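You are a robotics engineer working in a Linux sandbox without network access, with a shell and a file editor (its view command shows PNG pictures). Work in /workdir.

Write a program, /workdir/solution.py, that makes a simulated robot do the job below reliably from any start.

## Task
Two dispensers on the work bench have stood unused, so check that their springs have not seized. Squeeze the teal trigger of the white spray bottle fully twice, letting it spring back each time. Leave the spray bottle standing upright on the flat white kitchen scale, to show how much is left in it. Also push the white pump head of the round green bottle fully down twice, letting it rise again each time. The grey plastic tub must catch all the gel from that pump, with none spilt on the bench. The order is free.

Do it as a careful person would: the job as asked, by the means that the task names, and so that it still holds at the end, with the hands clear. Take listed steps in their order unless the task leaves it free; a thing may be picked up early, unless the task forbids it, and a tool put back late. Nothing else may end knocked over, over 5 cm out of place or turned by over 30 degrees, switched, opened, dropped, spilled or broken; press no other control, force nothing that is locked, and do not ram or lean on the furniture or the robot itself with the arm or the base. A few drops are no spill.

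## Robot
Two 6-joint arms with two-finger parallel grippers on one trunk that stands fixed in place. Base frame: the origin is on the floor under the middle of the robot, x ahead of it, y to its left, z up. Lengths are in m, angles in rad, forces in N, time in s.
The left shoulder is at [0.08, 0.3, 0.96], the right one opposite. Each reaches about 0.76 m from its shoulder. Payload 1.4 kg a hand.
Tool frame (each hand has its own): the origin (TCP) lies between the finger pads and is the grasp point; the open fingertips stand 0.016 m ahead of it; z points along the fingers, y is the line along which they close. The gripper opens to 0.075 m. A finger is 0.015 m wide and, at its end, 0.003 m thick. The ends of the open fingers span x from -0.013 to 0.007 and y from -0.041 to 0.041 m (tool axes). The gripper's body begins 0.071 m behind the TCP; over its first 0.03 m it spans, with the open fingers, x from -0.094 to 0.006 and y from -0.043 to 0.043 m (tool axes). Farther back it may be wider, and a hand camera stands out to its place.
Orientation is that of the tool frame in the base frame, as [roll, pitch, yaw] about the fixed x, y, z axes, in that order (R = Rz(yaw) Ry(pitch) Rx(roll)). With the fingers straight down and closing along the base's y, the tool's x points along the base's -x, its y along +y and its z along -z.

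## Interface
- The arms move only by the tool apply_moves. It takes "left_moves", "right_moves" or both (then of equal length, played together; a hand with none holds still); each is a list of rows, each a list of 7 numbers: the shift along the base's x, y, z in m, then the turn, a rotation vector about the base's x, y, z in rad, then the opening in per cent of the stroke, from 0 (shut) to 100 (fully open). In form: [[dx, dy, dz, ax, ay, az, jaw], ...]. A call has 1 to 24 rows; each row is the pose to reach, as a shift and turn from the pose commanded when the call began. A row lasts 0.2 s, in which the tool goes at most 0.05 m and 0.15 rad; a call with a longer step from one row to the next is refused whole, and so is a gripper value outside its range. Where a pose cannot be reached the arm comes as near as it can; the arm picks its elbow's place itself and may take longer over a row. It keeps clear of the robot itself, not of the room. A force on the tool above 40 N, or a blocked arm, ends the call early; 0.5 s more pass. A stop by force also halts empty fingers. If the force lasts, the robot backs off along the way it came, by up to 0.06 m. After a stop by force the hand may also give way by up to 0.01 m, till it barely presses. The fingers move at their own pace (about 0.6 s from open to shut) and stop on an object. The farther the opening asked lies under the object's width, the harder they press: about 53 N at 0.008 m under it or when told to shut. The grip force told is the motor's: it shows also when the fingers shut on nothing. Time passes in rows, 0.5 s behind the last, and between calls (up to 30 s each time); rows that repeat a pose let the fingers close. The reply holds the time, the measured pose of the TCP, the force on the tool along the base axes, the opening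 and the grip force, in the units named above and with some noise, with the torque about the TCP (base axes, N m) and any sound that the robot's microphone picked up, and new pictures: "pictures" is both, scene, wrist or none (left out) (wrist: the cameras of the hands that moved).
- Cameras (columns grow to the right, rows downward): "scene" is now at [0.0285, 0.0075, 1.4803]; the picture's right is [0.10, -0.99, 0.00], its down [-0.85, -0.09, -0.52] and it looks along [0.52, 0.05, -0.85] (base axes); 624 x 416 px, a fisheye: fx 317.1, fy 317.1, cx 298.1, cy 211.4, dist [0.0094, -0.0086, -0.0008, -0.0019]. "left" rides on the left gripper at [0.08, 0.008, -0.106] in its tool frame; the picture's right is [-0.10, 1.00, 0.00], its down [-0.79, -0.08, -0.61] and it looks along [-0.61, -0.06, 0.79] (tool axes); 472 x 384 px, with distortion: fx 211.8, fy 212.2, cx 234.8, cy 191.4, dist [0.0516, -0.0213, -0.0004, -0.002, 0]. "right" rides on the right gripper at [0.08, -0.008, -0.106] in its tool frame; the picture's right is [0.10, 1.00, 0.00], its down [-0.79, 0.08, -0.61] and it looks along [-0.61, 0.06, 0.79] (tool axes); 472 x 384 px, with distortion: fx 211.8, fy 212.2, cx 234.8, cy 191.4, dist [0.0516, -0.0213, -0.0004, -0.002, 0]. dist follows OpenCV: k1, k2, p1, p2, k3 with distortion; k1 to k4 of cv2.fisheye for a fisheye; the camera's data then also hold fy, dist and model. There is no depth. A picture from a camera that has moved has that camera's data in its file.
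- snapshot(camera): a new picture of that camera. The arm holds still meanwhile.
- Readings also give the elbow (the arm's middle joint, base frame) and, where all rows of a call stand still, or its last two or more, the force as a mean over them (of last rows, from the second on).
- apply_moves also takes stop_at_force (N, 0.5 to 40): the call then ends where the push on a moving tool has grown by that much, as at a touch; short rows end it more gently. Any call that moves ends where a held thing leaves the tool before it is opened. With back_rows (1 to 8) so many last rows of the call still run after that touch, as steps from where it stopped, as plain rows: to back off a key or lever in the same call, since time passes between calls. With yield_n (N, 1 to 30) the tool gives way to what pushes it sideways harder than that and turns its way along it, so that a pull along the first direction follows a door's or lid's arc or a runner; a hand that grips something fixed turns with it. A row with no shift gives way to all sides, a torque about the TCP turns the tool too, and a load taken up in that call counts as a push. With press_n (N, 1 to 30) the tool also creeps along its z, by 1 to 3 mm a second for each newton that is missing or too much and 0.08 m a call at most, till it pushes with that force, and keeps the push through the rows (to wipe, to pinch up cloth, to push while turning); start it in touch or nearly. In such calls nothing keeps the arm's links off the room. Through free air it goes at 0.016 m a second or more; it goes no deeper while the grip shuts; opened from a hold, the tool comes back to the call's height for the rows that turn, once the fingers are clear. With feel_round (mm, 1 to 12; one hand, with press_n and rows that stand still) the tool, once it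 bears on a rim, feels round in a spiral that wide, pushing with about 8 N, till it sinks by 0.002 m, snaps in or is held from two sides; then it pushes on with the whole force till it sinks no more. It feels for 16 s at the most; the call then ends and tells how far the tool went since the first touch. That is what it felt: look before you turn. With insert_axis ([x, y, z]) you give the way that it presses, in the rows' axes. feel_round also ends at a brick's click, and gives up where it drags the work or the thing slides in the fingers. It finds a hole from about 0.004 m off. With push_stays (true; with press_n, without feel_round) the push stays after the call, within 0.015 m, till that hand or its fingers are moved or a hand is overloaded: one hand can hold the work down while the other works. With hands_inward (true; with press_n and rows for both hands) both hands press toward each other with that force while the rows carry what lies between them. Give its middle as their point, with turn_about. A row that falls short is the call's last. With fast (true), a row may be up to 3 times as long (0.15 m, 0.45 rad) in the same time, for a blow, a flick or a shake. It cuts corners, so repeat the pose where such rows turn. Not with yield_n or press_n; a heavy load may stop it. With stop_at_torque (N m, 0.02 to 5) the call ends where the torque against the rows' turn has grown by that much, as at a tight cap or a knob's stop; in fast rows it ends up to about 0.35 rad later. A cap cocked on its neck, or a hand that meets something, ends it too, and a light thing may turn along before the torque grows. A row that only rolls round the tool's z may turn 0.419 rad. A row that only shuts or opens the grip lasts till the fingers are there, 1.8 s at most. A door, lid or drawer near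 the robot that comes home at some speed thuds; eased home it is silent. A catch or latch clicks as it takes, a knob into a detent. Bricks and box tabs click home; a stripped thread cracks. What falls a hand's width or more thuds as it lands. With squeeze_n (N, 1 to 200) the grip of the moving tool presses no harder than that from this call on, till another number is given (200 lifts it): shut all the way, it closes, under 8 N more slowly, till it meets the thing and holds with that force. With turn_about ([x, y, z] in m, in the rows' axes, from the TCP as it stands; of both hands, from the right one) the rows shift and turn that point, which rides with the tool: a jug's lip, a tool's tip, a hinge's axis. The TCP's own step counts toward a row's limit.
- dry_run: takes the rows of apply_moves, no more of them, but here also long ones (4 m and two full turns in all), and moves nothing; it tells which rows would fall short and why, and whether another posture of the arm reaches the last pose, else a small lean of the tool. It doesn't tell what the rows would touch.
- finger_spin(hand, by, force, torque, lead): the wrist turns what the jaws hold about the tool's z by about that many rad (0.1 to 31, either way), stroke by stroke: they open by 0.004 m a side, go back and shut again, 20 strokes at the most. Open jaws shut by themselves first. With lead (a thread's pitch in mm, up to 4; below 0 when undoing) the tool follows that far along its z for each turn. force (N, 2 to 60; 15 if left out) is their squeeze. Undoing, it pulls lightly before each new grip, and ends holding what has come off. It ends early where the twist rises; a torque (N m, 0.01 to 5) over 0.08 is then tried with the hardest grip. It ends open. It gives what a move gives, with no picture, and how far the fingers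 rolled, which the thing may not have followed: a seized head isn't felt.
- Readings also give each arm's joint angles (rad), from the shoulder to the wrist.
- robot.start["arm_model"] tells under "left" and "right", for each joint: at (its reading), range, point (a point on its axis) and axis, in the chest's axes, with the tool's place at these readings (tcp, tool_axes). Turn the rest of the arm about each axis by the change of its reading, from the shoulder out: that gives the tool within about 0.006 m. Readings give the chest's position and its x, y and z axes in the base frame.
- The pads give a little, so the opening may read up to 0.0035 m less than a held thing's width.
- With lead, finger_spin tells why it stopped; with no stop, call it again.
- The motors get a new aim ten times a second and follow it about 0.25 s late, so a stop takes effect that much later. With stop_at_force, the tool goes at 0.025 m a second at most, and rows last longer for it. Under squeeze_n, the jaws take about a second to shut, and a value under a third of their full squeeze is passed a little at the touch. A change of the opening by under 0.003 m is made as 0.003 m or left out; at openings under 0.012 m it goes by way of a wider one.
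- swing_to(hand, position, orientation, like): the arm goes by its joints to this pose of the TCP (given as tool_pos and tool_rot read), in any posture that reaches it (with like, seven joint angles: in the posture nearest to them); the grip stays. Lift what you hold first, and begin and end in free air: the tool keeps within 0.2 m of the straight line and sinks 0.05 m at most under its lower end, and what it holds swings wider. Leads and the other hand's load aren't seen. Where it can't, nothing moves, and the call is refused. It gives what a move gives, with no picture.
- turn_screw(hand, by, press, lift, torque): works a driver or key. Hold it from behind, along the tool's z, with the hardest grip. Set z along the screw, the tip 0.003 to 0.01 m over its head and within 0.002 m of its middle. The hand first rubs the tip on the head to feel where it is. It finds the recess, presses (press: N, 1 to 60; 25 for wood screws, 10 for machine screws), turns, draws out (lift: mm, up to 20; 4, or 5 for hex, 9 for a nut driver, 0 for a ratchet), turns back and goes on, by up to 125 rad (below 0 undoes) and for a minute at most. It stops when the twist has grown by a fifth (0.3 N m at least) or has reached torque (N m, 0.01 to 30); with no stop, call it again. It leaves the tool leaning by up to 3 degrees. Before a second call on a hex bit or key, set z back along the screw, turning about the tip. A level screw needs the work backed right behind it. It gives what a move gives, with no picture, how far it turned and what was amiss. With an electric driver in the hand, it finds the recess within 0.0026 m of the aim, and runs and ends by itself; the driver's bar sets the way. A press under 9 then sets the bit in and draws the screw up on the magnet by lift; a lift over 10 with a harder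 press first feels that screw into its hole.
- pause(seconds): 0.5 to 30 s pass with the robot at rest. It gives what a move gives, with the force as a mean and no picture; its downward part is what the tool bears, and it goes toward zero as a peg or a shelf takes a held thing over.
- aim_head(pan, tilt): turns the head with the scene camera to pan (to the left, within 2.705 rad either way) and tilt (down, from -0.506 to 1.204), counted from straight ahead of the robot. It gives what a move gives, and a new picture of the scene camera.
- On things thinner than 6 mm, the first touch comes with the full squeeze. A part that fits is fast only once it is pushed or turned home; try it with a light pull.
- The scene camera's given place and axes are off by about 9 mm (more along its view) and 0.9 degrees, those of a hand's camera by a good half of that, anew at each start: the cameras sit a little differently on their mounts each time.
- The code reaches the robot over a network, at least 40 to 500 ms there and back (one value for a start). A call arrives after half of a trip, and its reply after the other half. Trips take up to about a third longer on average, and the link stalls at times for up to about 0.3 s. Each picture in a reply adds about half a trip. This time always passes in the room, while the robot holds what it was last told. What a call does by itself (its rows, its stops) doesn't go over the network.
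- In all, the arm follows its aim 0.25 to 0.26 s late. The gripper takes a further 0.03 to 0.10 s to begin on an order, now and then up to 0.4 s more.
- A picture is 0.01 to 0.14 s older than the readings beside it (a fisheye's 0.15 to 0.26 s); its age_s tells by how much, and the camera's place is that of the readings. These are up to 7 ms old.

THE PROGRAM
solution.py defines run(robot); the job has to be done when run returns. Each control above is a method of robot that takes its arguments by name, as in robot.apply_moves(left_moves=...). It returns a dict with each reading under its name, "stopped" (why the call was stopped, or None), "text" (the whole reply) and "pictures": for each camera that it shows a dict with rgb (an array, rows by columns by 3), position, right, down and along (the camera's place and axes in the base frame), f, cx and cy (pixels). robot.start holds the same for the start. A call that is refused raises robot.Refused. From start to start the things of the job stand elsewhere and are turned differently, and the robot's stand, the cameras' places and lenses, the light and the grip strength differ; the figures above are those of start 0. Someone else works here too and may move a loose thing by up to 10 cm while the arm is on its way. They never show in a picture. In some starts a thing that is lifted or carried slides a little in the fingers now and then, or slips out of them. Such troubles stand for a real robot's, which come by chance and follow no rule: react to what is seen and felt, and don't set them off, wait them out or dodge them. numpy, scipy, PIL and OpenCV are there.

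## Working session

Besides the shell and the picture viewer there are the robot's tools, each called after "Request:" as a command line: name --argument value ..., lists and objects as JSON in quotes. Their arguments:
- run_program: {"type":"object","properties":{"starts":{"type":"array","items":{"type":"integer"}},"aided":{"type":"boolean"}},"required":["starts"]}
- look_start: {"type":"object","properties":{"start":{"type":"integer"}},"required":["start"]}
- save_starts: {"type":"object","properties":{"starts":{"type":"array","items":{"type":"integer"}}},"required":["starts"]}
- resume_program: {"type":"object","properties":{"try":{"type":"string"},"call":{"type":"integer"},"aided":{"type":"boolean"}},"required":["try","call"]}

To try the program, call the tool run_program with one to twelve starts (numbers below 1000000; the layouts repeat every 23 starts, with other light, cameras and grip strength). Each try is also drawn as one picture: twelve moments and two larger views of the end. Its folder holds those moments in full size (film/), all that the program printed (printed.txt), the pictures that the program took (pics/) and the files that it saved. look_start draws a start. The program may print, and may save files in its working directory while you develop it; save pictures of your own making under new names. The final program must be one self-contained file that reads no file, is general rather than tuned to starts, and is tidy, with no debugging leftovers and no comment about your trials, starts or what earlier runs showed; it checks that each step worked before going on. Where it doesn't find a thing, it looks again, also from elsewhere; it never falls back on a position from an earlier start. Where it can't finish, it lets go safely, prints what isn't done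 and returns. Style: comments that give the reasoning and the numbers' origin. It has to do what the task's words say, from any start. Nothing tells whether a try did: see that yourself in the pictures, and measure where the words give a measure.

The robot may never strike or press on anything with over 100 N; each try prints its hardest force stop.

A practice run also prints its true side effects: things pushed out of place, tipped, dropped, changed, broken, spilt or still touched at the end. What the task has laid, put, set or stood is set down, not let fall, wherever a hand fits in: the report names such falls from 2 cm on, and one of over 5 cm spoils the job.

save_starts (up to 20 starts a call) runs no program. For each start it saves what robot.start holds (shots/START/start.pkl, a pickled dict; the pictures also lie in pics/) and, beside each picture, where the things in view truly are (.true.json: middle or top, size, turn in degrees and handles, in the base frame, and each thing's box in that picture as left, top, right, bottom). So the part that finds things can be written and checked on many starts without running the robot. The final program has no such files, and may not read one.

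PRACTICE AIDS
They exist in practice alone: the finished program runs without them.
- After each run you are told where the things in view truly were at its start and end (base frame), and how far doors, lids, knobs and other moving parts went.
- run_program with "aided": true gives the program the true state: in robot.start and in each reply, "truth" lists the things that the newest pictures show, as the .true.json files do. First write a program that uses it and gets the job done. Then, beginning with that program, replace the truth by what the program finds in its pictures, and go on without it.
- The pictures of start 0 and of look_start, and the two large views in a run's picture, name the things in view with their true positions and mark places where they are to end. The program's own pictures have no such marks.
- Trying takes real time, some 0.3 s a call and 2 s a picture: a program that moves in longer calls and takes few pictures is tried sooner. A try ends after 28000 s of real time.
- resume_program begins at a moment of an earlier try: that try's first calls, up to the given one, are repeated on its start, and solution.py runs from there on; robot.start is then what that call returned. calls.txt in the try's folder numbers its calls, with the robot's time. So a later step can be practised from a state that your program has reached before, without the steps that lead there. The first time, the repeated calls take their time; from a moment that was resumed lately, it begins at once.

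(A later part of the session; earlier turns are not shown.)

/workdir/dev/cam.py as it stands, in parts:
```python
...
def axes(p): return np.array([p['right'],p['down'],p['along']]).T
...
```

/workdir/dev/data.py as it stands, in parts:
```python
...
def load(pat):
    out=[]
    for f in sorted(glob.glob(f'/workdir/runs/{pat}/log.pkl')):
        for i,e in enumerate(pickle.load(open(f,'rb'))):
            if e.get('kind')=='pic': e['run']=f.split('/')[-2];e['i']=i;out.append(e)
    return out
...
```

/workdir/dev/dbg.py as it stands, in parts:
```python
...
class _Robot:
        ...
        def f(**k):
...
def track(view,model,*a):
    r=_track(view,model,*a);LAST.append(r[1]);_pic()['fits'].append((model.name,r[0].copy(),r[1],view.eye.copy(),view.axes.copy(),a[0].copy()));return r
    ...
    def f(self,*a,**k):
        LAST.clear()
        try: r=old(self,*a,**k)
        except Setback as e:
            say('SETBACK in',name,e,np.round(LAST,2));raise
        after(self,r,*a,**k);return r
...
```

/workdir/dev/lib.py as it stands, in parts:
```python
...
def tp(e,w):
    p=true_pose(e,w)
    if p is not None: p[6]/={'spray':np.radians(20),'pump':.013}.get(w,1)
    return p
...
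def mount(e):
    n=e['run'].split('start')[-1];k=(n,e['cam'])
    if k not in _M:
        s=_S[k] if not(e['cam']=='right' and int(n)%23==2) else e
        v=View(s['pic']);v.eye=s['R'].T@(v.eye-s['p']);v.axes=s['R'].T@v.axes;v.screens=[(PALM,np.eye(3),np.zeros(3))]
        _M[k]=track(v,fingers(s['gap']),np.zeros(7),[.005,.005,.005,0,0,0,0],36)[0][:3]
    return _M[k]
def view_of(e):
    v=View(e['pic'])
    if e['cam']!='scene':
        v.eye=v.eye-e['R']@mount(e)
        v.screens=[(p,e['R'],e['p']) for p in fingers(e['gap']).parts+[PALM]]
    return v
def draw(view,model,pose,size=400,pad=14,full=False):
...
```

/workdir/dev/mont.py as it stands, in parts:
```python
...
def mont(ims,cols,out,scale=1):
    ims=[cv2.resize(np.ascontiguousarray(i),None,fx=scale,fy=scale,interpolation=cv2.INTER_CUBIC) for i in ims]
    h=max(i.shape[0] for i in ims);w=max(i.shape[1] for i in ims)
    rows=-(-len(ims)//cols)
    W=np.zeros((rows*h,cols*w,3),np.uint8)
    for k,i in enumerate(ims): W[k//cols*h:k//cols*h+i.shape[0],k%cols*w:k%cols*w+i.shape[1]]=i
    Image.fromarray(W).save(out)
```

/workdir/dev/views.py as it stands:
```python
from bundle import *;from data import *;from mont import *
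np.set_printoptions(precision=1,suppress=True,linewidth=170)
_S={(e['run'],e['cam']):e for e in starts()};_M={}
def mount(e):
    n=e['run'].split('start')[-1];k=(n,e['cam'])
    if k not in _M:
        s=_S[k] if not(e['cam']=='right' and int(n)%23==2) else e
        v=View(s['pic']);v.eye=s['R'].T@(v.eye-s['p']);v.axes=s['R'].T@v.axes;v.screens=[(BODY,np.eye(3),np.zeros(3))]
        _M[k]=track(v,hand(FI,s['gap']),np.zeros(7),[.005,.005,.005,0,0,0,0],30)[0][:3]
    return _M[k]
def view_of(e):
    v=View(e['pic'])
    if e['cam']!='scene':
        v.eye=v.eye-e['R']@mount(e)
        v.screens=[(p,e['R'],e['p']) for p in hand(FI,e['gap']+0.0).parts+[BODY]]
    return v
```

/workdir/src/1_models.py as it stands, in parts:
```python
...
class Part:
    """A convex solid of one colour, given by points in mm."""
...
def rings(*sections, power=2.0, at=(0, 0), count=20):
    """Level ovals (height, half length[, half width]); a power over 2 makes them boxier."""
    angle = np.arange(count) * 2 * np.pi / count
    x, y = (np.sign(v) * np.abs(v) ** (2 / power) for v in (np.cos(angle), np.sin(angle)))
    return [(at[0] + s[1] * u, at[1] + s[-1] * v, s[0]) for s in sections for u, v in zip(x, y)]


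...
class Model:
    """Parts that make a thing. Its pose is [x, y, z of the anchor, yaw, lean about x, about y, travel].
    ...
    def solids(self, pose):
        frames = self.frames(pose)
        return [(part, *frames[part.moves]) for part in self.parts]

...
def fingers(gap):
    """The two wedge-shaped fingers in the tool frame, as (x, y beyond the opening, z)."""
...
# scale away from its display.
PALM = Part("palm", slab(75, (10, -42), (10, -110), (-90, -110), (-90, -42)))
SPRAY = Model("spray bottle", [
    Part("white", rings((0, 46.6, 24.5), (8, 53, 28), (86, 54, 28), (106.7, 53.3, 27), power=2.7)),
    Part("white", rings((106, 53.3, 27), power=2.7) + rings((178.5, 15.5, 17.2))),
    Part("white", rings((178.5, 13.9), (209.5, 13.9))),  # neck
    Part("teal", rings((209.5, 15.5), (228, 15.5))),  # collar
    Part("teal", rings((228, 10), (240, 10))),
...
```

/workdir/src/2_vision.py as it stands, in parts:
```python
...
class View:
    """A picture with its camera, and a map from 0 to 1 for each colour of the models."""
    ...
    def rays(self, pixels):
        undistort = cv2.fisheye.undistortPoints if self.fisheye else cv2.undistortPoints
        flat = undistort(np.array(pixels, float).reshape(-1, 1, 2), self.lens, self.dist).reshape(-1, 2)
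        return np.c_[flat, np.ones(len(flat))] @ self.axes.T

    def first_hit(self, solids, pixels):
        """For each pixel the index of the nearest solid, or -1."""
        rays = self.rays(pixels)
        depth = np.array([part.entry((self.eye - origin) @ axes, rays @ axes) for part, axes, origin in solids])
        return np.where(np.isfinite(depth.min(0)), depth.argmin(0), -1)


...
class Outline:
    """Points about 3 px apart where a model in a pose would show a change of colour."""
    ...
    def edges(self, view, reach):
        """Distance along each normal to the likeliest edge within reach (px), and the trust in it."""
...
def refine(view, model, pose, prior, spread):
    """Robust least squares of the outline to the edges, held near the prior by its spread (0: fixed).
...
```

```bash
cd /workdir; cut -c1-230 runs/016_start1/trace.txt; cat dev/data.py dev/mont.py
```

```text
  0   0.0   forget left
  0   0.0   forget right
  2   1.4 mount left [-0.2  7.6 -0.9] [1.]
  5   5.8 mount right [-0.2 -6.4 -4.1] [0.97]
  8  10.2 scene [-0.83 -0.83] 
            pump  true [ 0.62  -0.15   1.004] yaw 0 tilt 0 | off [-5 21  2  2  3  3] trav 0.00/-0.00 
            tub true [ 0.62 -0.2   0.96] yaw 0 tilt 0 | off [-6 24  6  7  4  0] trav 0.00/0.00
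  8  10.2    over tub 0.031
 11  17.7   sight pump  [0.96 0.96] true [ 0.62  -0.15   1.004] yaw 0 tilt 0 | off [  -8    3   23  -26  -29 -142] trav 0.00/-0.00 tcp [  1.5 -24.2 227.9] gap 0.0  lag -0.003
 14  20.2   sight pump  [0.92 0.92] true [ 0.62  -0.15   1.004] yaw 0 tilt 0 | off [ -15    5   26  -41  -16 -146] trav 0.02/-0.00 tcp [  3.1  -0.6 209.3] gap 0.0  lag -0.018
 17  22.5   sight pump  [0.93 0.93] true [ 0.62  -0.15   1.004] yaw 0 tilt 0 | off [ -15    5   26  -46  -13 -146] trav 0.01/-0.00 tcp [ -3.3   0.1 216.7] gap 0.0  lag 0.002
 18  22.5 scene [0.81 0.8 ] 
            pump  true [ 0.62  -0.15   1.004] yaw 0 tilt 0 | off [-5 21  3  8 12 10] trav 0.00/-0.00 
            tub true [ 0.62 -0.2   0.96] yaw 0 tilt 0 | off [-7 24  8  8  8  3] trav 0.00/0.00
 18  22.5    over tub 0.031
 20  25.4   sight pump  [0.93 0.95] true [ 0.62  -0.15   1.004] yaw 0 tilt 0 | off [ -18    5   17  -36  -14 -142] trav 0.43/0.43 tcp [ -2.1  -0.1 184.8] gap 0.0  lag 0.071
 23  29.2   sight pump  [0.88 0.9 ] true [ 0.62  -0.15   1.004] yaw 0 tilt 0 | off [ -19    6    6  -35  -10 -129] trav 0.90/0.92 tcp [ -1.5   0.1 178.4] gap 0.0  lag 0.158
 25  30.9   sight pump  [0.91 0.92] true [ 0.62  -0.15   1.004] yaw 0 tilt 0 | off [ -19    6    6  -36  -10 -128] trav 0.90/0.92 tcp [ -1.5   0.1 178.3] gap 0.0  lag 0.168
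 28  34.4   sight pump  [0.93 0.92] true [ 0.62  -0.15   1.004] yaw 0 tilt 0 | off [ -16    5   27  -55  -12 -147] trav 0.01/-0.00 tcp [ -1.9   0.3 212. ] gap 0.0  lag -0.011
 30  35.7   sight pump  [0.92 0.92] true [ 0.62  -0.15   1.004] yaw 0 tilt 0 | off [ -16    5   27  -52  -11 -148] trav 0.01/-0.00 tcp [ -2.9   0.4 214.4] gap 0.0  lag -0.012
 32  38.5   sight pump  [0.98 0.98] true [ 0.62  -0.15   1.004] yaw 0 tilt 0 | off [ -19    5   18  -43  -13 -144] trav 0.38/0.38 tcp [ -3.3   0.5 185.3] gap 0.0  lag 0.071
 35  42.4   sight pump  [0.94 0.97] true [ 0.62  -0.15   1.004] yaw 0 tilt 0 | off [ -20    5    6  -42   -9 -129] trav 0.90/0.92 tcp [ -3.1   0.7 178.3] gap 0.0  lag 0.151
 37  44.2   sight pump  [0.92 0.93] true [ 0.62  -0.15   1.004] yaw 0 tilt 0 | off [ -20    6    6  -39   -8 -130] trav 0.89/0.92 tcp [ -2.8   0.9 178.3] gap 0.0  lag 0.154
 41  48.5   sight pump  [0.93 0.94] true [ 0.62  -0.15   1.004] yaw 0 tilt 0 | off [ -17    5   27  -52  -11 -148] trav 0.01/-0.00 tcp [ -3.4   1.1 213.7] gap 0.0  lag -0.018
 41  48.5 == pump returned
 41  48.5   forget right
 45  55.3 scene [-0.86 -0.99] 
            spray true [0.511 0.033 1.075] yaw -9 tilt 0 | off [-7 19  3 25  6  1] trav 0.00/-0.00 
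            scale true [0.58  0.26  0.878] yaw 0 tilt 0 | off [-8 23  9  7  5 -3] trav 0.00/0.00
 45  55.3    foot on pan [ -88. -230.  -22.] lean [1. 4.]
 48  61.4   sight spray [0.77 0.76] true [0.511 0.033 1.075] yaw -9 tilt 0 | off [-11   1   6   6 -73  24] trav 0.00/-0.00 tcp [-119.5   16.6  217.2] gap 75.0  
 51  64.6   sight spray [0.65 0.66] true [0.511 0.033 1.075] yaw -9 tilt 0 | off [-11  -1   4  15 -72  25] trav 0.00/-0.00 tcp [-73.8   1.9 199.7] gap 75.0  
 54  67.1   sight spray [0.47 0.48] true [0.511 0.033 1.075] yaw -9 tilt 0 | off [ -9   2   0   7 -73  27] trav 0.00/-0.00 tcp [-41.4  -3.8 197.9] gap 75.0  
 57  69.2   sight spray [0.53 0.53] true [0.511 0.033 1.075] yaw -9 tilt 0 | off [ -8   2   0 -13 -71  49] trav 0.00/-0.00 tcp [-39.1  -1.5 190.1] gap 75.0  
 60  71.8 SETBACK in sight the left hand does not see the spray bottle where it was [0.38 0.44]
 60  71.8 SETBACK in close_in the left hand does not see the spray bottle where it was [0.38 0.44]
 60  71.8 SETBACK in weigh the left hand does not see the spray bottle where it was [0.38 0.44]
 65  80.3 scene [0.83 0.99] 
            spray true [0.511 0.033 1.075] yaw -9 tilt 0 | off [-9 18  5 23 10  3] trav 0.00/-0.00 
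            scale true [0.58  0.26  0.878] yaw 0 tilt 0 | off [-9 23 10  8  8 -2] trav 0.00/0.00
 65  80.3    foot on pan [ -89. -229.  -21.] lean [2. 5.]
 68  84.4   sight spray [0.75 0.75] true [0.511 0.033 1.075] yaw -9 tilt 0 | off [-11   1   6   6 -77  12] trav 0.00/-0.00 tcp [-120.6   14.9  220.9] gap 75.0  
 71  87.5   sight spray [0.62 0.64] true [0.511 0.033 1.075] yaw -9 tilt 0 | off [-10   0   5  21 -73  17] trav 0.00/-0.00 tcp [-75.    1.8 199.1] gap 75.0  
 74  90.1   sight spray [0.46 0.51] true [0.511 0.033 1.075] yaw -9 tilt 0 | off [ -7   1   1  13 -76  35] trav 0.00/-0.00 tcp [-42.6  -1.8 193.8] gap 75.0  
 77  92.2   sight spray [0.5  0.54] true [0.511 0.033 1.075] yaw -9 tilt 0 | off [ -8   0   1   1 -72  51] trav 0.00/-0.00 tcp [-38.1   0.7 190.9] gap 75.0  
 80  94.4   sight spray [0.53 0.57] true [0.511 0.033 1.075] yaw -9 tilt 0 | off [ -7   1   1 -12 -71  63] trav 0.00/-0.00 tcp [-39.7  -1.6 188.9] gap 75.0  
 83  97.0 SETBACK in sight the left hand does not see the spray bottle where it was [0.29 0.14]
 83  97.0 SETBACK in close_in the left hand does not see the spray bottle where it was [0.29 0.14]
 83  97.0 SETBACK in weigh the left hand does not see the spray bottle where it was [0.29 0.14]
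 88 105.2 scene [0.83 0.98] 
            spray true [0.511 0.033 1.075] yaw -9 tilt 0 | off [-9 18  5 23 10  0] trav 0.00/-0.00 
            scale true [0.58  0.26  0.878] yaw 0 tilt 0 | off [-9 22 11  9  8 -1] trav 0.00/0.00
 88 105.2    foot on pan [ -89. -228.  -21.] lean [2. 1.]
 91 109.3   sight spray [0.73 0.73] true [0.511 0.033 1.075] yaw -9 tilt 0 | off [-12  -1   6  -4 -76  18] trav 0.00/-0.00 tcp [-119.4   15.2  221.5] gap 75.0  
 94 112.5   sight spray [0.64 0.63] true [0.511 0.033 1.075] yaw -9 tilt 0 | off [-11   2   4  16 -70  28] trav 0.00/-0.00 tcp [-75.4  -1.7 198.4] gap 75.0  
 97 114.8   sight spray [0.53 0.58] true [0.511 0.033 1.075] yaw -9 tilt 0 | off [ -8   2   0   7 -70  53] trav 0.00/-0.00 tcp [-42.2  -1.1 191.8] gap 75.0  
100 117.0   sight spray [0.55 0.55] true [0.511 0.033 1.075] yaw -9 tilt 0 | off [ -7   2   1 -18 -71  64] trav 0.00/-0.00 tcp [-39.8  -0.8 186.5] gap 75.0  
102 118.2   sight spray [0.53 0.55] true [0.511 0.033 1.075] yaw -9 tilt 0 | off [ -7   1   1 -19 -69  73] trav 0.00/-0.00 tcp [-40.1   0.5 191.2] gap 75.0  
105 120.7 SETBACK in sight the left hand does not see the spray bottle where it was [0.35 0.34]
105 120.7 SETBACK in close_in the left hand does not see the spray bottle where it was [0.35 0.34]
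105 120.7 SETBACK in weigh the left hand does not see the spray bottle where it was [0.35 0.34]
110 128.9 scene [0.83 0.98] 
            spray true [0.511 0.033 1.075] yaw -9 tilt 0 | off [-10  18   6  23  10  -1] trav 0.00/-0.00 
            scale true [0.58  0.26  0.878] yaw 0 tilt 0 | off [-10  22  11   9   7   0] trav 0.00/0.00
110 128.9    foot on pan [ -89. -228.  -22.] lean [ 3. -1.]
112 132.2   sight spray [0.73 0.74] true [0.511 0.033 1.075] yaw -9 tilt 0 | off [-12  -1   5   6 -73  21] trav 0.00/-0.00 tcp [-121.1   15.9  222.1] gap 75.0  
115 135.3   sight spray [0.65 0.68] true [0.511 0.033 1.075] yaw -9 tilt 0 | off [-12   0   4  16 -71  27] trav 0.00/-0.00 tcp [-74.6  -1.  198.8] gap 75.0  
118 137.9   sight spray [0.5  0.52] true [0.511 0.033 1.075] yaw -9 tilt 0 | off [ -9   2   0   2 -74  41] trav 0.00/-0.00 tcp [-41.7  -3.  193.8] gap 75.0  
120 139.2   sight spray [0.49 0.52] true [0.511 0.033 1.075] yaw -9 tilt 0 | off [ -8   2   0 -17 -72  55] trav 0.00/-0.00 tcp [-38.7  -1.1 190.3] gap 75.0  
123 141.7 SETBACK in sight the left hand does not see the spray bottle where it was [0.31 0.33]
123 141.7 SETBACK in close_in the left hand does not see the spray bottle where it was [0.31 0.33]
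123 141.7 SETBACK in weigh the left hand does not see the spray bottle where it was [0.31 0.33]
128 150.1 scene [0.81] 
            spray true [0.511 0.033 1.075] yaw -9 tilt 0 | off [-10  18   6  20  11  -1] trav 0.00/-0.00
130 154.1   sight spray [0.82 0.82] true [0.511 0.033 1.075] yaw -9 tilt 0 | off [-7  4  1  5 26  7] trav 0.00/-0.00 tcp [-14.9 137.5 236.1] gap 75.0  
133 158.5   sight spray [0.82 0.83] true [0.511 0.033 1.075] yaw -9 tilt 0 | off [-9  5  2 20 14  4] trav 0.00/-0.00 tcp [  4.4  79.  207.3] gap 75.0  
136 161.6   sight spray [0.85 0.84] true [0.511 0.033 1.075] yaw -9 tilt 0 | off [-10   4   1   9   9   9] trav 0.00/-0.00 tcp [  5.5  46.4 205.1] gap 75.0  
139 163.8   sight spray [0.85 0.86] true [0.511 0.033 1.075] yaw -9 tilt 0 | off [-11   4   1  -7   5   8] trav 0.00/-0.00 tcp [  4.4  45.2 200.9] gap 75.0  
141 165.0   sight spray [0.87 0.87] true [0.511 0.033 1.075] yaw -9 tilt 0 | off [-11   4   1 -11   2  11] trav 0.00/-0.00 tcp [  5.   44.3 205.1] gap 75.0  
144 167.6   sight spray [0.68 0.67] true [0.511 0.031 1.075] yaw -8 tilt 1 | off [-11   4   1 -29   6   6] trav 0.00/-0.00 tcp [ 11.2   8.3 202.6] gap 75.0  
146 168.8   sight spray [0.68 0.69] true [0.511 0.03  1.075] yaw -8 tilt 1 | off [-12   3   2 -23  15   2] trav 0.00/-0.00 tcp [ 11.6   6.6 201.3] gap 75.0  
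149 170.9   sight spray [0.71 0.71] true [0.511 0.031 1.075] yaw -7 tilt 1 | off [-11   3   3 -28  13   4] trav 0.00/-0.00 tcp [ 11.6   4.1 197.8] gap 75.0  
149 170.9    closed in: angle 279 heading -89 joints [-0.22  0.49  1.65 -0.48 -1.31  0.06]
150 173.4 SOUND ['heard: click']
151 173.4 SETBACK in sight the left hand does not see the spray bottle where it was [0.33 0.34]
151 173.4 SETBACK in squeeze the left hand does not see the spray bottle where it was [0.33 0.34]
156 182.6 scene [ 0.29 -0.9 ] 
            spray true [0.534 0.033 1.075] yaw -57 tilt 0 | off [-8 21  4 14 13  4] trav 0.00/-0.00
159 189.2   sight spray [0.84 0.82] true [0.534 0.033 1.075] yaw -57 tilt 0 | off [ -6   0  -3  18 -96   5] trav 0.00/-0.00 tcp [   0.8 -116.   234.1] gap 75.0  
162 192.7   sight spray [0.79 0.78] true [0.534 0.033 1.075] yaw -57 tilt 0 | off [ -6   1  -1   6 -97   1] trav 0.00/-0.00 tcp [ 16.  -80.5 206.5] gap 75.0  
165 195.9   sight spray [0.86 0.87] true [0.534 0.033 1.075] yaw -57 tilt 0 | off [ -5   1   0   5 -85 -18] trav 0.00/-0.00 tcp [ 14.4 -44.9 204.3] gap 75.0  
167 197.6   sight spray [0.79 0.79] true [0.534 0.033 1.075] yaw -57 tilt 0 | off [ -4   4   1  16 -76 -29] trav 0.00/-0.00 tcp [ 14.4  -7.5 202.7] gap 75.0  
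170 199.8   sight spray [0.75 0.75] true [0.535 0.034 1.075] yaw -57 tilt 0 | off [ -3   3   2  12 -76 -27] trav 0.00/-0.00 tcp [ 14.6  -6.6 201.9] gap 75.0  
170 199.8    closed in: angle 90 heading 34 joints [-0.83  0.57  1.5  -0.44  1.31 -0.14]
171 201.8 SOUND ['heard: click']
172 201.8   sight spray [0.72 0.73] true [0.535 0.032 1.075] yaw -55 tilt 0 | off [ -3   3   2 -33 -73 -25] trav 1.11/1.00 tcp [  7.9  -3.7 201.8] gap 50.4  
174 204.2   sight spray [0.8  0.78] true [0.529 0.035 1.075] yaw -66 tilt 0 | off [ -2   5   3  53 -73 -38] trav -0.08/-0.00 tcp [ 18.1  -0.9 201. ] gap 75.0  
177 207.1   sight spray [0.8  0.72] true [0.528 0.035 1.075] yaw -67 tilt 0 | off [ -4   4   2  32 -77 -28] trav 0.00/-0.00 tcp [ 14.4   1.2 202.6] gap 75.0  
179 208.3   sight spray [0.73 0.72] true [0.528 0.035 1.075] yaw -67 tilt 0 | off [ -4   3   2   6 -79 -21] trav 0.00/-0.00 tcp [ 12.6  -1.4 202.2] gap 75.0  
182 210.5   sight spray [0.76 0.75] true [0.528 0.035 1.075] yaw -67 tilt 0 | off [ -4   2   3  23 -79 -24] trav 0.00/-0.00 tcp [ 12.6  -3.7 203.1] gap 75.0  
183 212.6 SOUND ['heard: click']
184 212.6   sight spray [0.73 0.75] true [0.529 0.034 1.075] yaw -67 tilt 0 | off [ -4   2   4  -4 -73 -29] trav 1.07/1.00 tcp [  9.5  -4.2 201.2] gap 52.2  
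186 215.0   sight spray [0.73 0.74] true [0.527 0.036 1.075] yaw -69 tilt 0 | off [ -3   3   4  31 -75 -30] trav -0.05/-0.00 tcp [ 15.1  -4.1 201.5] gap 75.0  
186 215.0 == squeeze returned
191 223.8 scene [0.93 0.99] 
            spray true [0.526 0.035 1.075] yaw -69 tilt 0 | off [-8 21  5 37 21  0] trav 0.00/-0.00 
            scale true [0.58  0.26  0.878] yaw 0 tilt 0 | off [-10  22  11   9   7   0] trav 0.00/0.00
191 223.8    foot on pan [ -72. -221.  -23.] lean [14. -0.]
193 227.4   sight spray [0.7  0.66] true [0.526 0.036 1.075] yaw -69 tilt 0 | off [-9 11  1 -6 23 20] trav 0.00/-0.00 tcp [-131.    -1.4  224.8] gap 75.0  
195 229.8   sight spray [0.59 0.62] true [0.526 0.036 1.075] yaw -69 tilt 0 | off [-10   6   1   2  33  18] trav 0.00/-0.00 tcp [-78.6   2.1 195.4] gap 75.0  
198 232.4   sight spray [0.52 0.53] true [0.526 0.036 1.075] yaw -69 tilt 0 | off [-9  5 -3 11 52 26] trav 0.00/-0.00 tcp [-42.   -0.9 191.8] gap 75.0  
201 234.5   sight spray [0.54 0.52] true [0.526 0.036 1.075] yaw -69 tilt 0 | off [-10   5  -3  30  61  23] trav 0.00/-0.00 tcp [-40.2  -0.1 187.9] gap 75.0  
203 235.8   sight spray [0.5  0.51] true [0.526 0.036 1.075] yaw -69 tilt 0 | off [-10   4  -2  34  64  25] trav 0.00/-0.00 tcp [-40.    0.2 188.7] gap 75.0  
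206 238.3   sight spray [0.54 0.56] true [0.526 0.036 1.075] yaw -69 tilt 0 | off [-9  8 -4 42 26 15] trav 0.00/-0.00 tcp [  1.5  -2.5 192.8] gap 75.0  
209 240.6   sight spray [0.55 0.55] true [0.526 0.036 1.075] yaw -69 tilt 0 | off [-10  10  -5  43  15  12] trav 0.00/-0.00 tcp [  1.6  -1.2 192.9] gap 75.0  
212 242.8   sight spray [0.58 0.59] true [0.526 0.036 1.075] yaw -69 tilt 0 | off [-11  10  -6  40  13  11] trav 0.00/-0.00 tcp [  0.8  -0.1 193.4] gap 75.0  
212 242.8    closed in: angle 0 heading -67 joints [-0.26  0.33  1.95 -0.68 -0.9   0.02]
214 245.0   sight spray [0.5  0.57] true [0.526 0.036 1.075] yaw -69 tilt 0 | off [-10  10  -5  28   6  12] trav 0.00/-0.00 tcp [  0.2  -0.7 191.4] gap 32.0  
218 251.2   forget left
218 251.2 SETBACK in weigh the left arm was stopped: stopped in row 1 (left hand): the arm was blocked; the commanded pose is now the measured one []
220 254.7   forget left
223 259.1 scene [0.98 0.98] 
            spray true [0.494 0.046 1.075] yaw -71 tilt 0 | off [-5 21  4 19 16 11] trav 0.00/-0.00 
            scale true [0.58  0.26  0.878] yaw 0 tilt 0 | off [-10  22  12   9   7   1] trav 0.00/0.00
223 259.1    foot on pan [-104. -211.  -25.] lean [ 9. 10.]
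226 263.7   sight spray [0.69 0.7 ] true [0.494 0.046 1.075] yaw -71 tilt 0 | off [ -6  10   1 -12  16  14] trav 0.00/-0.00 tcp [-131.6   -3.3  223.4] gap 75.0  
228 266.6   sight spray [0.59 0.59] true [0.494 0.046 1.075] yaw -71 tilt 0 | off [-10   7   1 -22  21  16] trav 0.00/-0.00 tcp [-77.4   2.9 196.8] gap 75.0  
230 268.5   sight spray [0.61 0.6 ] true [0.494 0.046 1.075] yaw -71 tilt 0 | off [-10   7   0   2  15  15] trav 0.00/-0.00 tcp [-41.5   0.  191.6] gap 75.0  
233 270.7   sight spray [0.66 0.64] true [0.494 0.046 1.075] yaw -71 tilt 0 | off [-9  8  1 13 11 14] trav 0.00/-0.00 tcp [-39.8  -0.  188.7] gap 75.0  
236 273.2   sight spray [0.6 0.6] true [0.494 0.046 1.075] yaw -71 tilt 0 | off [-10   9  -5  18  14  15] trav 0.00/-0.00 tcp [  0.3   0.6 198. ] gap 75.0  
238 274.5   sight spray [0.51 0.52] true [0.494 0.046 1.075] yaw -71 tilt 0 | off [-10   9  -6  17   8  12] trav 0.00/-0.00 tcp [ -1.4  -1.9 191. ] gap 75.0  
241 276.7   sight spray [0.49 0.56] true [0.494 0.046 1.075] yaw -71 tilt 0 | off [-10   9  -5  18   4  14] trav 0.00/-0.00 tcp [  0.   -0.9 189.9] gap 75.0  
241 276.7    closed in: angle 0 heading -70 joints [-0.24  0.25  2.08 -0.74 -0.99  0.  ]
243 278.9   sight spray [0.48 0.3 ] true [0.494 0.046 1.075] yaw -71 tilt 0 | off [-10   8  -2  10  -2  12] trav 0.00/-0.00 tcp [ -0.7  -0.4 187.3] gap 32.4  
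248 284.4   sight spray [0.47 0.35] true [0.492 0.045 1.111] yaw -71 tilt 1 | off [-8  9  3 11 -7 19] trav 0.00/-0.00 tcp [ -1.2  -0.4 186.4] gap 32.4 load 9.1 
252 290.1 scene [0.94 0.99] 
            spray true [0.596 0.265 1.118] yaw -51 tilt 1 | off [-8 22  8 16  8 -1] trav 0.00/-0.00 
            scale true [0.58  0.26  0.878] yaw 0 tilt 0 | off [-10  22  12   9   7   1] trav 0.00/0.00
252 290.1    foot on pan [ 0.  7. 21.] lean [ 1. -3.]
255 296.2 == weigh returned
260 304.3 scene [0.89 0.98] 
            spray true [0.595 0.261 1.093] yaw -51 tilt 0 | off [-15  19  12  24  18  -3] trav 0.00/-0.00 
            scale true [0.58  0.26  0.878] yaw 0 tilt 0 | off [-10  22  12   9   7   1] trav 0.00/0.00
260 304.3    foot on pan [-7.  2.  0.] lean [11. -4.]
260 304.3 == weigh returned
import pickle,glob,numpy as np
def thing(truth,name):
    if isinstance(truth,dict): truth=truth['things']
    for t in truth or []:
        if t['name']==name: return t
def load(pat):
    out=[]
    for f in sorted(glob.glob(f'/workdir/runs/{pat}/log.pkl')):
        for i,e in enumerate(pickle.load(open(f,'rb'))):
            if e.get('kind')=='pic': e['run']=f.split('/')[-2];e['i']=i;out.append(e)
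    return out
def true_pose(e,what):
    T=e['truth']
    if what=='spray':
        s=thing(T,'spray bottle');t=thing(T,'spray bottle trigger')
        return s and np.array([*s['centre'][:2],s['centre'][2]+.08,np.radians(s['yaw']+180),0,0,np.radians(t['now']) if t else 0])
    if what=='pump':
        s=thing(T,'stain gel pump bottle');t=thing(T,'stain gel pump')
        return s and np.array([*s['centre'][:2],1.004,np.radians(s['yaw']-90),0,0,t['now'] if t else 0])
    if what=='scale':
        s=thing(T,'kitchen scale');return s and np.array([*s['centre'][:2],.878,np.radians(s['yaw']+90),0,0,0])
    if what=='tub':
        s=thing(T,'drip tub');return s and np.array([*s['centre'][:2],.96,np.radians(s['yaw']-90),0,0,0])
def starts():
    from scipy.spatial.transform import Rotation
    import json
    out=[]
    for f in sorted(glob.glob('/workdir/shots/*/start.pkl'),key=lambda f:int(f.split('/')[-2])):
        s=pickle.load(open(f,'rb'));n=f.split('/')[-2]
        for cam in('left','right','scene'):
            h=cam if cam!='scene' else 'left'
            out.append(dict(run=n,cam=cam,pic=s['pictures'][cam],p=np.array(s[h+'_tool_pos']),R=Rotation.from_euler('xyz',s[h+'_tool_rot']).as_matrix(),gap=s[h+'_finger_gap'],tag='start',truth=json.load(open(f'/workdir/shots/{n}/pics/000_{cam}.true.json'))))
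    return out
import sys,pickle,numpy as np,cv2
from PIL import Image
def mont(ims,cols,out,scale=1):
    ims=[cv2.resize(np.ascontiguousarray(i),None,fx=scale,fy=scale,interpolation=cv2.INTER_CUBIC) for i in ims]
    h=max(i.shape[0] for i in ims);w=max(i.shape[1] for i in ims)
    rows=-(-len(ims)//cols)
    W=np.zeros((rows*h,cols*w,3),np.uint8)
    for k,i in enumerate(ims): W[k//cols*h:k//cols*h+i.shape[0],k%cols*w:k%cols*w+i.shape[1]]=i
    Image.fromarray(W).save(out)
```

```bash
cd /workdir/dev; cat > t_back.py <<'E'
from lib import *
import pickle,sys
L=pickle.load(open('/workdir/runs/016_start1/log.pkl','rb'))
P={e['n']:e for e in L if e['kind']=='pic'}
def vw(e):
    v=View(e['pic']);f=e['fits'][0];
    R=v.axes@CAM[0].T;p=v.eye-R@CAM[1]
    v.eye=f[3];v.screens=[(q,R,p) for q in fingers(e.get('gap',.075)).parts+[PALM]]
    return v
e=P[48];v=View(e['pic']);CAM=e['R'].T@v.axes,e['R'].T@(v.eye-e['p'])
if __name__=='__main__':
  ims=[]
  for n in map(int,sys.argv[1:]):
    e=P[n];v=vw(e);f=max(e['fits'],key=lambda f:f[2])
    ims.append(draw(v,SPRAY,f[1],size=620,full=True))
  mont(ims,2,'/workdir/m.png')
  for e in L:
    if e['kind']=='move' and 212<=e['n']<=219: print(e['n'],np.round(e['rows'],3).tolist(),e['res']['left_tool_pos'],e['res']['left_joint angles'],e['res']['left_ft_force'],e['res']['stopped'])
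E
python t_back.py 54 60 83 243
```

```text
213 [[0.0, 0.0, 0.0, 0.0, 0.0, 0.0, 0.0], [0.0, 0.0, 0.0, 0.0, 0.0, 0.0, 0.0], [0.0, 0.0, 0.0, 0.0, 0.0, 0.0, 0.0], [0.0, 0.0, 0.0, 0.0, 0.0, 0.0, 0.0]] [0.5157, 0.0455, 1.046] [0.257, 0.328, 0.0, 1.957, -0.686, 0.665, -0.017] [0.3, -0.2, 1.0] None
215 [[0.001, -0.0, 0.011, -0.008, -0.03, -0.001, 0.0], [0.002, -0.001, 0.022, -0.015, -0.06, -0.001, 0.0], [0.002, -0.001, 0.033, -0.023, -0.09, -0.002, 0.0], [0.003, -0.001, 0.045, -0.031, -0.12, -0.003, 0.0], [0.003, -0.001, 0.056, -0.038, -0.15, -0.004, 0.0], [0.002, -0.001, 0.067, -0.046, -0.18, -0.004, 0.0]] [0.5162, 0.045, 1.0496] [0.258, 0.321, 0.0, 1.944, -0.661, 0.668, -0.024] [-0.4, 0.0, -11.3] None
216 [[-0.001, 0.0, 0.01, -0.001, -0.001, -0.002, 0.0], [-0.002, 0.001, 0.019, -0.002, -0.002, -0.003, 0.0], [-0.003, 0.001, 0.029, -0.002, -0.003, -0.005, 0.0], [-0.004, 0.001, 0.038, -0.003, -0.004, -0.006, 0.0]] [0.5133, 0.047, 1.0687] [0.257, 0.276, 0.0, 1.878, -0.49, 0.668, -0.023] [0.3, 1.0, -10.8] None
217 [[-0.001, -0.001, 0.009, -0.009, -0.031, -0.002, 0.0], [-0.002, -0.001, 0.019, -0.018, -0.063, -0.005, 0.0]] [0.515, 0.0454, 1.0834] [0.258, 0.269, 0.0, 1.855, -0.499, 0.667, -0.019] [0.7, -0.3, -11.5] None
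218 [[-0.001, 0.001, -0.001, -0.001, -0.01, 0.003, 0.0]] [0.5108, 0.0481, 1.0511] [0.257, 0.288, 0.0, 1.878, -0.422, 0.672, -0.024] [0.9, -0.1, -2.9] stopped in row 1 (left hand): the arm was blocked; the commanded pose is now the measured one
219 [[0.0, 0.0, 0.0, 0.0, 0.0, 0.0, 60.0], [0.0, 0.0, 0.0, 0.0, 0.0, 0.0, 60.0], [0.0, 0.0, 0.0, 0.0, 0.0, 0.0, 60.0], [0.0, 0.0, 0.0, 0.0, 0.0, 0.0, 60.0]] [0.5155, 0.0465, 1.0687] [0.257, 0.284, 0.0, 1.866, -0.485, 0.667, -0.024] [-0.1, 0.8, -2.8] None
```

View /workdir/m.png

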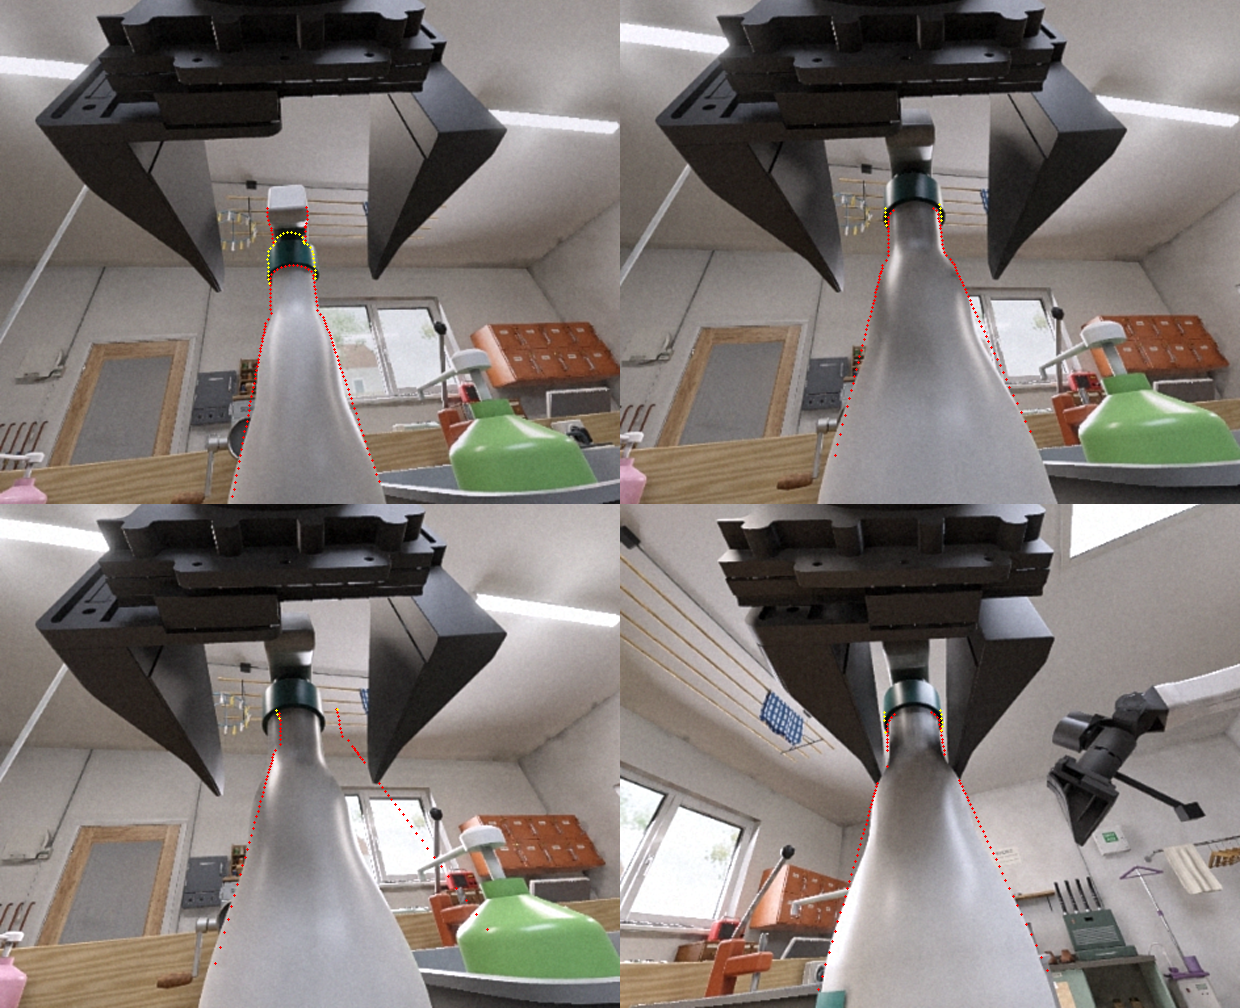

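```bash
cd /workdir/dev; ls; cat bundle.py; cat c_spray.py 2>/dev/null; cat t_wrist.py; ls ../runs
```

```text
arm.py
base0.py
base1.py
bundle.py
c_flat.py
c_h0.py
c_h1.py
c_hand.py
c_pump.py
c_spray.py
cam.py
data.py
dbg.py
e1.py
e10.py
e11.py
e12.py
e13.py
e2.py
e3.py
e4.py
e5.py
e6.py
e7.py
e8.py
e9.py
kin.py
lib.py
lib1.py
models.py
mont.py
opt.py
setpar.py
t1.py
t_back.py
t_search.py
t_stroke.py
t_tub.py
t_wrist.py
views.py
vis.py
from models import *
from scipy.spatial import ConvexHull
def hulldist(view,model,pose,owner,flat):
    """signed distance (normalised plane) of the points from their part's outline"""
    out=np.zeros(len(owner))
    for k,(part,R,t) in enumerate(model.placed(pose)):
        m=owner==k
        if not m.any(): continue
        s=(part.corners@R.T+t-view.eye)@view.axes;f=s[:,:2]/np.maximum(s[:,2:],.005)
        h=f[cv2.convexHull(f.astype(np.float32),returnPoints=False).ravel()]
        e=np.roll(h,-1,0)-h;n=e[:,::-1]*[1,-1];n/=np.linalg.norm(n,axis=1,keepdims=True)+1e-12
        out[m]=(flat[m]@n.T-(n*h).sum(1)).max(1)
    return out
def bundle(make,par,free,items,spread,iters=6,reach=3,sig=3.,gapof=None,verbose=True):
    """items: dicts view,pose,prior.  make(par,item)"""
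    par=dict(par);p0=dict(par);spread0=spread
    for it in range(iters):
        S=np.zeros((len(free),)*2);g=np.zeros(len(free));ms=[]
        cache={}
        def M(k,item):
            key=(k,item.get('key'))
            if key not in cache:
                d=dict(par)
                if k is not None:d[k]+=.1 if k!='pw' else .01
                cache[key]=make(d,item)
            return cache[key]
        for item in items:
            v=item['view'];m=M(None,item);spread=np.array(item.get('spread',spread0),float);fr=np.flatnonzero(spread)
            item['pose'],mt=refine(v,m,item['pose'],item['prior'],spread,(reach+1,reach,2));ms.append(mt);item['match']=mt
            if mt<.25: continue
            l=Outline(v,m,item['pose']);off,tr=l.edges(v,reach)
            px=l.pixels+off[:,None]*l.normals
            def fl(px): r=v.rays(px)@v.axes;return r[:,:2]/r[:,2:]
            flat=fl(px);r=hulldist(v,m,item['pose'],l.owner,flat)
            sc=1/np.maximum(np.abs(hulldist(v,m,item['pose'],l.owner,fl(l.pixels+l.normals))),1e-3)
            Jp=np.stack([(hulldist(v,m,item['pose']+1e-3*spread*(np.arange(7)==k),l.owner,flat)-r)/1e-3 for k in fr],1)*sc[:,None]
            Js=np.stack([(hulldist(v,M(k,item),item['pose'],l.owner,flat)-r)/.1 for k in free],1)*sc[:,None]
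            r=r*sc;w=.3*l.weight*tr/(1+(r/(.5*reach))**2)**2
            A=Jp.T@(w[:,None]*Jp)+np.eye(len(fr));B=Jp.T@(w[:,None]*Js);gp=Jp.T@(w*r)+(item['pose']-item['prior'])[fr]/spread[fr]
            S+=Js.T@(w[:,None]*Js)-B.T@np.linalg.solve(A,B);g+=Js.T@(w*r)-B.T@np.linalg.solve(A,gp)
        sc=np.array([1 if k!='pw' else .1 for k in free])
        d0=np.array([par[k]-p0[k] for k in free])/sc
        lam=1/sig**2*len(items)/10
        d=-np.linalg.solve(S+lam*np.eye(len(free)),g+lam*d0*.3)
        d=np.clip(d,-2,2)
        for k,x,s in zip(free,d,sc): par[k]=round(float(par[k]+x*s),2)
        if verbose: print(it,'match %.3f min %.2f'%(np.mean(ms),min(ms)),'step %.2f'%abs(d).max(),flush=True)
    return par
def shifts(r,step):
    a=np.arange(-r,r+.1,step);return np.stack(np.meshgrid(a,a),-1).reshape(1,-1,2).astype(np.float32)
def track(view,model,prior,spread,radius=36):
    l=Outline(view,model,prior,4)
    if l.count<20: return prior,0
    sh=shifts(radius,2);c=l.contrast(view,sh,3.);s=sh[0,c.argmax()]
    ray=view.rays([view.project(prior[:3])+s])[0];pose=prior.copy();pose[:3]=view.eye+ray/np.linalg.norm(ray)*np.linalg.norm(prior[:3]-view.eye)
    return refine(view,model,pose,prior,spread,(12,10,8,6,4,3,2,2))
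from views import *
E=[e for e in load('009*')+load('013*') if e['cam']=='left' and e['tag'] in('spray','spray in','squeeze') and true_pose(e,'spray') is not None]
sp=[.008,.008,.008,.06,.06,.06,.02]
items=[dict(view=view_of(e),prior=true_pose(e,'spray'),e=e,spread=sp) for e in E]
E=[e for e in load('009*')+load('013*') if e['cam']=='scene' and true_pose(e,'spray') is not None and e['tag']=='park']
E+=[e for e in starts() if e['cam']=='scene' and true_pose(e,'spray') is not None]
items+=[dict(view=view_of(e),prior=true_pose(e,'spray'),e=e,spread=[.009,.009,.009,.016,.016,.016,0]) for e in E]
m=spray(SP)
for it in items: it['pose'],it['match']=track(it['view'],m,it['prior'],it['spread'],40 if it['e']['cam']!='scene' else 16)
free=[k for k in SP if k not in('z3','rc')]
par=bundle(lambda d,it:spray(d),SP,free,items,sp,iters=8,sig=4)
print(par)
pickle.dump((par,[(it['pose'],it['match']) for it in items]),open('../tmp/spray0.pkl','wb'))
for cam in('left','scene'):
    D=np.array([it['pose']-it['prior'] for it in items if it['e']['cam']==cam])*1000;print(cam,len(D),D.mean(0),D.std(0))
    D=[(it['pose']-it['prior'])[:3]@it['view'].axes for it in items if it['e']['cam']==cam];print(np.mean(D,0)*1000,np.std(D,0)*1000)
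print(np.array([it['match'] for it in items])*10)
m=spray(par)
mont([draw(it['view'],m,it['pose'],460) for it in items[::len(items)//15][:15]],5,'../tmp/m0.png',.85)
from lib import *
rng=np.random.default_rng(0)
E=[e for e in load('009*')+load('013*') if e['cam']=='left' and tp(e,'spray') is not None]
run=None;wrong=[];right=[]
for e in E:
    t=tp(e,'spray');v=view_of(e);d=np.linalg.norm(t[:3]-e['p'])
    if e['run']!=run: run=e['run'];print(run);prior=t+np.r_[rng.normal(0,.012,3),0,0,0,0];sp=[.02,.02,.02,.08,.05,.05,0];rad=50
    else: prior=last+(t-tl)*[0,0,0,0,0,0,0];sp=[.006,.006,.006,.06,.03,.03,1 if e['tag']!='spray' else 0];rad=24
    p,mt=track(v,SPRAY,prior,sp,rad);last,tl=p,t
    a=rng.uniform(0,7);bad=p+np.r_[np.cos(a),np.sin(a),0,0,0,0,0]*rng.uniform(.03,.1);pb,mb=track(v,SPRAY,bad,sp,rad)
    off=np.linalg.norm(pb[:3]-p[:3]);right.append(mt)
    if off>.006: wrong.append(mb)
    print('  %-9s %.3f'%(e['tag'],d),((p-t)[:6]*1000).round(),'trav %.2f/%.2f gap %.1f'%(p[6],t[6],e['gap']*1000),'%.2f'%mt,' bad: %.0f %.2f'%(off*1000,mb))
print(np.sort(right)*10,np.sort(wrong)*10)
002_start11
003_start11
004_start11
005_start11
006_start11
007_start11
008_start11
009_start0
009_start1
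009_start2
009_start3
010_start0
010_start1
011_start0
011_start1
012_start1
012_start2
013_start1
013_start10
013_start12
013_start4
013_start5
013_start6
013_start7
013_start8
013_start9
015_start0
016_start1
```

```bash
cd /workdir/dev; cat > c_body.py <<'E'
from lib import *
import pickle,sys
L=pickle.load(open('/workdir/runs/016_start1/log.pkl','rb'))
P={e['n']:e for e in L if e['kind']=='pic'}
e=P[48];v=View(e['pic']);CAM=e['R'].T@v.axes,e['R'].T@(v.eye-e['p'])
# palm edge: rows of the rack's lower edge
for n,pxs in ((54,[(250,135),(330,95)]),(243,[(290,135),(200,140)])):
    e=P[n];v=View(e['pic']);R=v.axes@CAM[0].T;p=v.eye-R@CAM[1];eye=R.T@(e['fits'][0][3]-p)
    for x,y in pxs:
        s=620/472;q=np.array([472-1-x/s,384-1-y/s]);r=v.rays([q])[0]@R
        print(n,(eye+r*(0.007-eye[0])/r[0])*1000)
E
python c_body.py
```

```text
54 [  7.   10.5 -65.4]
54 [  7.  -10.7 -74.6]
243 [  7.   -0.2 -64.9]
243 [  7.   24.  -64.7]
```

```bash
cd /workdir; sed -i 's/PALM = Part("palm", slab(75, (10, -42), (10, -110), (-90, -110), (-90, -42)))/PALM = Part("palm", slab(75, (7, -60), (7, -110), (-90, -110), (-90, -60)))/' src/1_models.py
cd dev; sed -i "s/v.screens=\[(PALM,np.eye(3),np.zeros(3))\]/v.screens=[(PALM,np.eye(3),np.array([.003,0,.018]))]/" lib.py
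cat > c_body.py <<'E'
from lib import *
import pickle,sys
def newview(e,CAM):
    v=View(e['pic']);f=e['fits'][0]
    R=v.axes@CAM[0].T;p=v.eye-R@CAM[1]
    v.eye=f[3];v.screens=[(q,R,p) for q in fingers(e.get('gap',.075)).parts+[PALM]]
    return v
def items016(pat='016*'):
    out=[]
    E=[e for e in load(pat) if e['cam']=='left' and e['fits'] and e['fits'][0][0]=='spray bottle']
    for e in E:
        if 'R' in e and e.get('pose') is not None:
            v=View(e['pic']);CAM=e['R'].T@v.axes,e['R'].T@(v.eye-e['p']);break
    for e in E:
        f=max(e['fits'],key=lambda f:f[2]);out.append(dict(view=newview(e,CAM),prior=e['fits'][0][5],e=e,spread=[.008,.008,.008,.06,.03,.03,1 if e.get('gap',1)<.06 and e.get('gap',1)>.04 else 0]))
    return out
def hulldist(view,model,pose,owner,flat):
    out=np.zeros(len(owner))
    for k,(part,R,t) in enumerate(model.solids(pose)):
        m=owner==k
        if not m.any(): continue
        s=(part.corners@R.T+t-view.eye)@view.axes;f=s[:,:2]/np.maximum(s[:,2:],.005)
        h=f[cv2.convexHull(f.astype(np.float32),returnPoints=False).ravel()]
        e=np.roll(h,-1,0)-h;n=e[:,::-1]*[1,-1];n/=np.linalg.norm(n,axis=1,keepdims=True)+1e-12
        out[m]=(flat[m]@n.T-(n*h).sum(1)).max(1)
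    return out
def bundle(make,par,free,items,iters=6,reach=4,sig=3.):
    par=dict(par);p0=dict(par)
    for it in range(iters):
        S=np.zeros((len(free),)*2);g=np.zeros(len(free));ms=[]
        M={k:make({**par,k:par[k]+.1}) for k in free};m=make(par)
        for item in items:
            v=item['view'];spread=np.array(item['spread'],float);fr=np.flatnonzero(spread)
            item['pose'],mt=refine(v,m,item['pose'],item['prior'],spread);ms.append(mt);item['match']=mt
            if mt<.3: continue
            l=Outline(v,m,item['pose']);off,tr=l.edges(v,reach)
            own=v.first_hit(m.solids(item['pose']),l.pixels-.7*l.normals)
            px=l.pixels+off[:,None]*l.normals
            def fl(px): r=v.rays(px)@v.axes;return r[:,:2]/r[:,2:]
            flat=fl(px);r=hulldist(v,m,item['pose'],own,flat)
            sc=1/np.maximum(np.abs(hulldist(v,m,item['pose'],own,fl(l.pixels+l.normals))),1e-3)
            Jp=np.stack([(hulldist(v,m,item['pose']+1e-3*spread*(np.arange(7)==k),own,flat)-r)/1e-3 for k in fr],1)*sc[:,None]
            Js=np.stack([(hulldist(v,M[k],item['pose'],own,flat)-r)/.1 for k in free],1)*sc[:,None]
            r=r*sc;w=.3*l.weight*tr/(1+(r/(.5*reach))**2)**2
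            A=Jp.T@(w[:,None]*Jp)+np.eye(len(fr));B=Jp.T@(w[:,None]*Js);gp=Jp.T@(w*r)+(item['pose']-item['prior'])[fr]/spread[fr]
            S+=Js.T@(w[:,None]*Js)-B.T@np.linalg.solve(A,B);g+=Js.T@(w*r)-B.T@np.linalg.solve(A,gp)
        d0=np.array([par[k]-p0[k] for k in free]);lam=1/sig**2*len(items)/10
        d=np.clip(-np.linalg.solve(S+lam*np.eye(len(free)),g+lam*d0*.3),-2,2)
        for k,x in zip(free,d): par[k]=round(float(par[k]+x),2)
        print(it,'match %.3f min %.2f'%(np.mean(ms),min(ms)),'step %.2f'%abs(d).max(),flush=True)
    return par
def make(d):
    sec=[rings((d['z%d'%k],d['a%d'%k],d['b%d'%k]),power=2+d['p%d'%k]/10) for k in range(5)]
    body=[Part('white',rings((0,46.6,24.5),(8,53,28),(86,d['a'],d['b']),power=2+d['p0']/10)+sec[0])]+[Part('white',a+b) for a,b in zip(sec,sec[1:])]
    return Model('spray bottle',body+[Part('white',rings((d['z4'],d['rn']),(209.5,d['rn'])))]+SPRAY.parts[3:],.215,trigger_swing)
PAR=dict(a=54,b=28,rn=13.9,z0=106,a0=53.3,b0=27,p0=7,z1=125,a1=45,b1=25,p1=6,z2=145,a2=33,b2=21.5,p2=4,z3=165,a3=22,b3=18,p3=2,z4=180,a4=14.5,b4=14.5,p4=0)
if __name__=='__main__':
    E=[e for e in load('009*')+load('013*') if e['cam']=='left' and e['tag'] in('spray','spray in','squeeze') and tp(e,'spray') is not None]
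    items=[dict(view=view_of(e),prior=tp(e,'spray'),e=e,spread=[.008,.008,.008,.06,.06,.06,.06]) for e in E]+items016()
    print(len(items))
    for it in items: it['pose'],it['match']=track(it['view'],SPRAY,it['prior'],it['spread'],40)
    print('old',np.mean([it['match'] for it in items]),np.sort([it['match'] for it in items])[:30]*10)
    par=bundle(make,PAR,[k for k in PAR if k not in('p4','z1','z2','z3')],items,iters=7,sig=4)
    print(par);print(np.sort([it['match'] for it in items])[:30]*10)
    m=make(par);items.sort(key=lambda it:it['match'])
    mont([draw(it['view'],m,it['pose'],460) for it in items[:20:2]],5,'../m.png',1)
E
time python c_body.py
```

```text
140
old 0.648369394561622 [1.5 1.5 1.6 2.  2.1 4.  4.1 4.5 4.5 4.5 4.6 4.7 4.8 4.8 5.  5.  5.  5.  5.  5.  5.1 5.1 5.1 5.2 5.2 5.2 5.3 5.3 5.3 5.3]
0 match 0.610 min 0.16 step 2.00
1 match 0.674 min 0.17 step 1.56
2 match 0.693 min 0.17 step 0.66
3 match 0.701 min 0.17 step 0.72
4 match 0.705 min 0.17 step 0.39
5 match 0.706 min 0.16 step 0.27
6 match 0.705 min 0.17 step 0.28
{'a': 54.23, 'b': 28.77, 'rn': 13.59, 'z0': 106.39, 'a0': 53.13, 'b0': 28.76, 'p0': 2.59, 'z1': 125, 'a1': 43.33, 'b1': 24.18, 'p1': 5.47, 'z2': 145, 'a2': 33.28, 'b2': 19.75, 'p2': 2.08, 'z3': 165, 'a3': 22.54, 'b3': 20.25, 'p3': -0.74, 'z4': 183.01, 'a4': 13.34, 'b4': 14.51, 'p4': 0}
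[1.7 2.  2.1 2.3 2.4 4.3 5.3 5.4 5.5 5.7 5.8 5.8 5.8 5.9 5.9 5.9 5.9 5.9 5.9 5.9 6.  6.  6.  6.  6.1 6.1 6.1 6.1 6.1 6.1]
real	2m23.314s
user	2m21.362s
sys	0m2.422s
```

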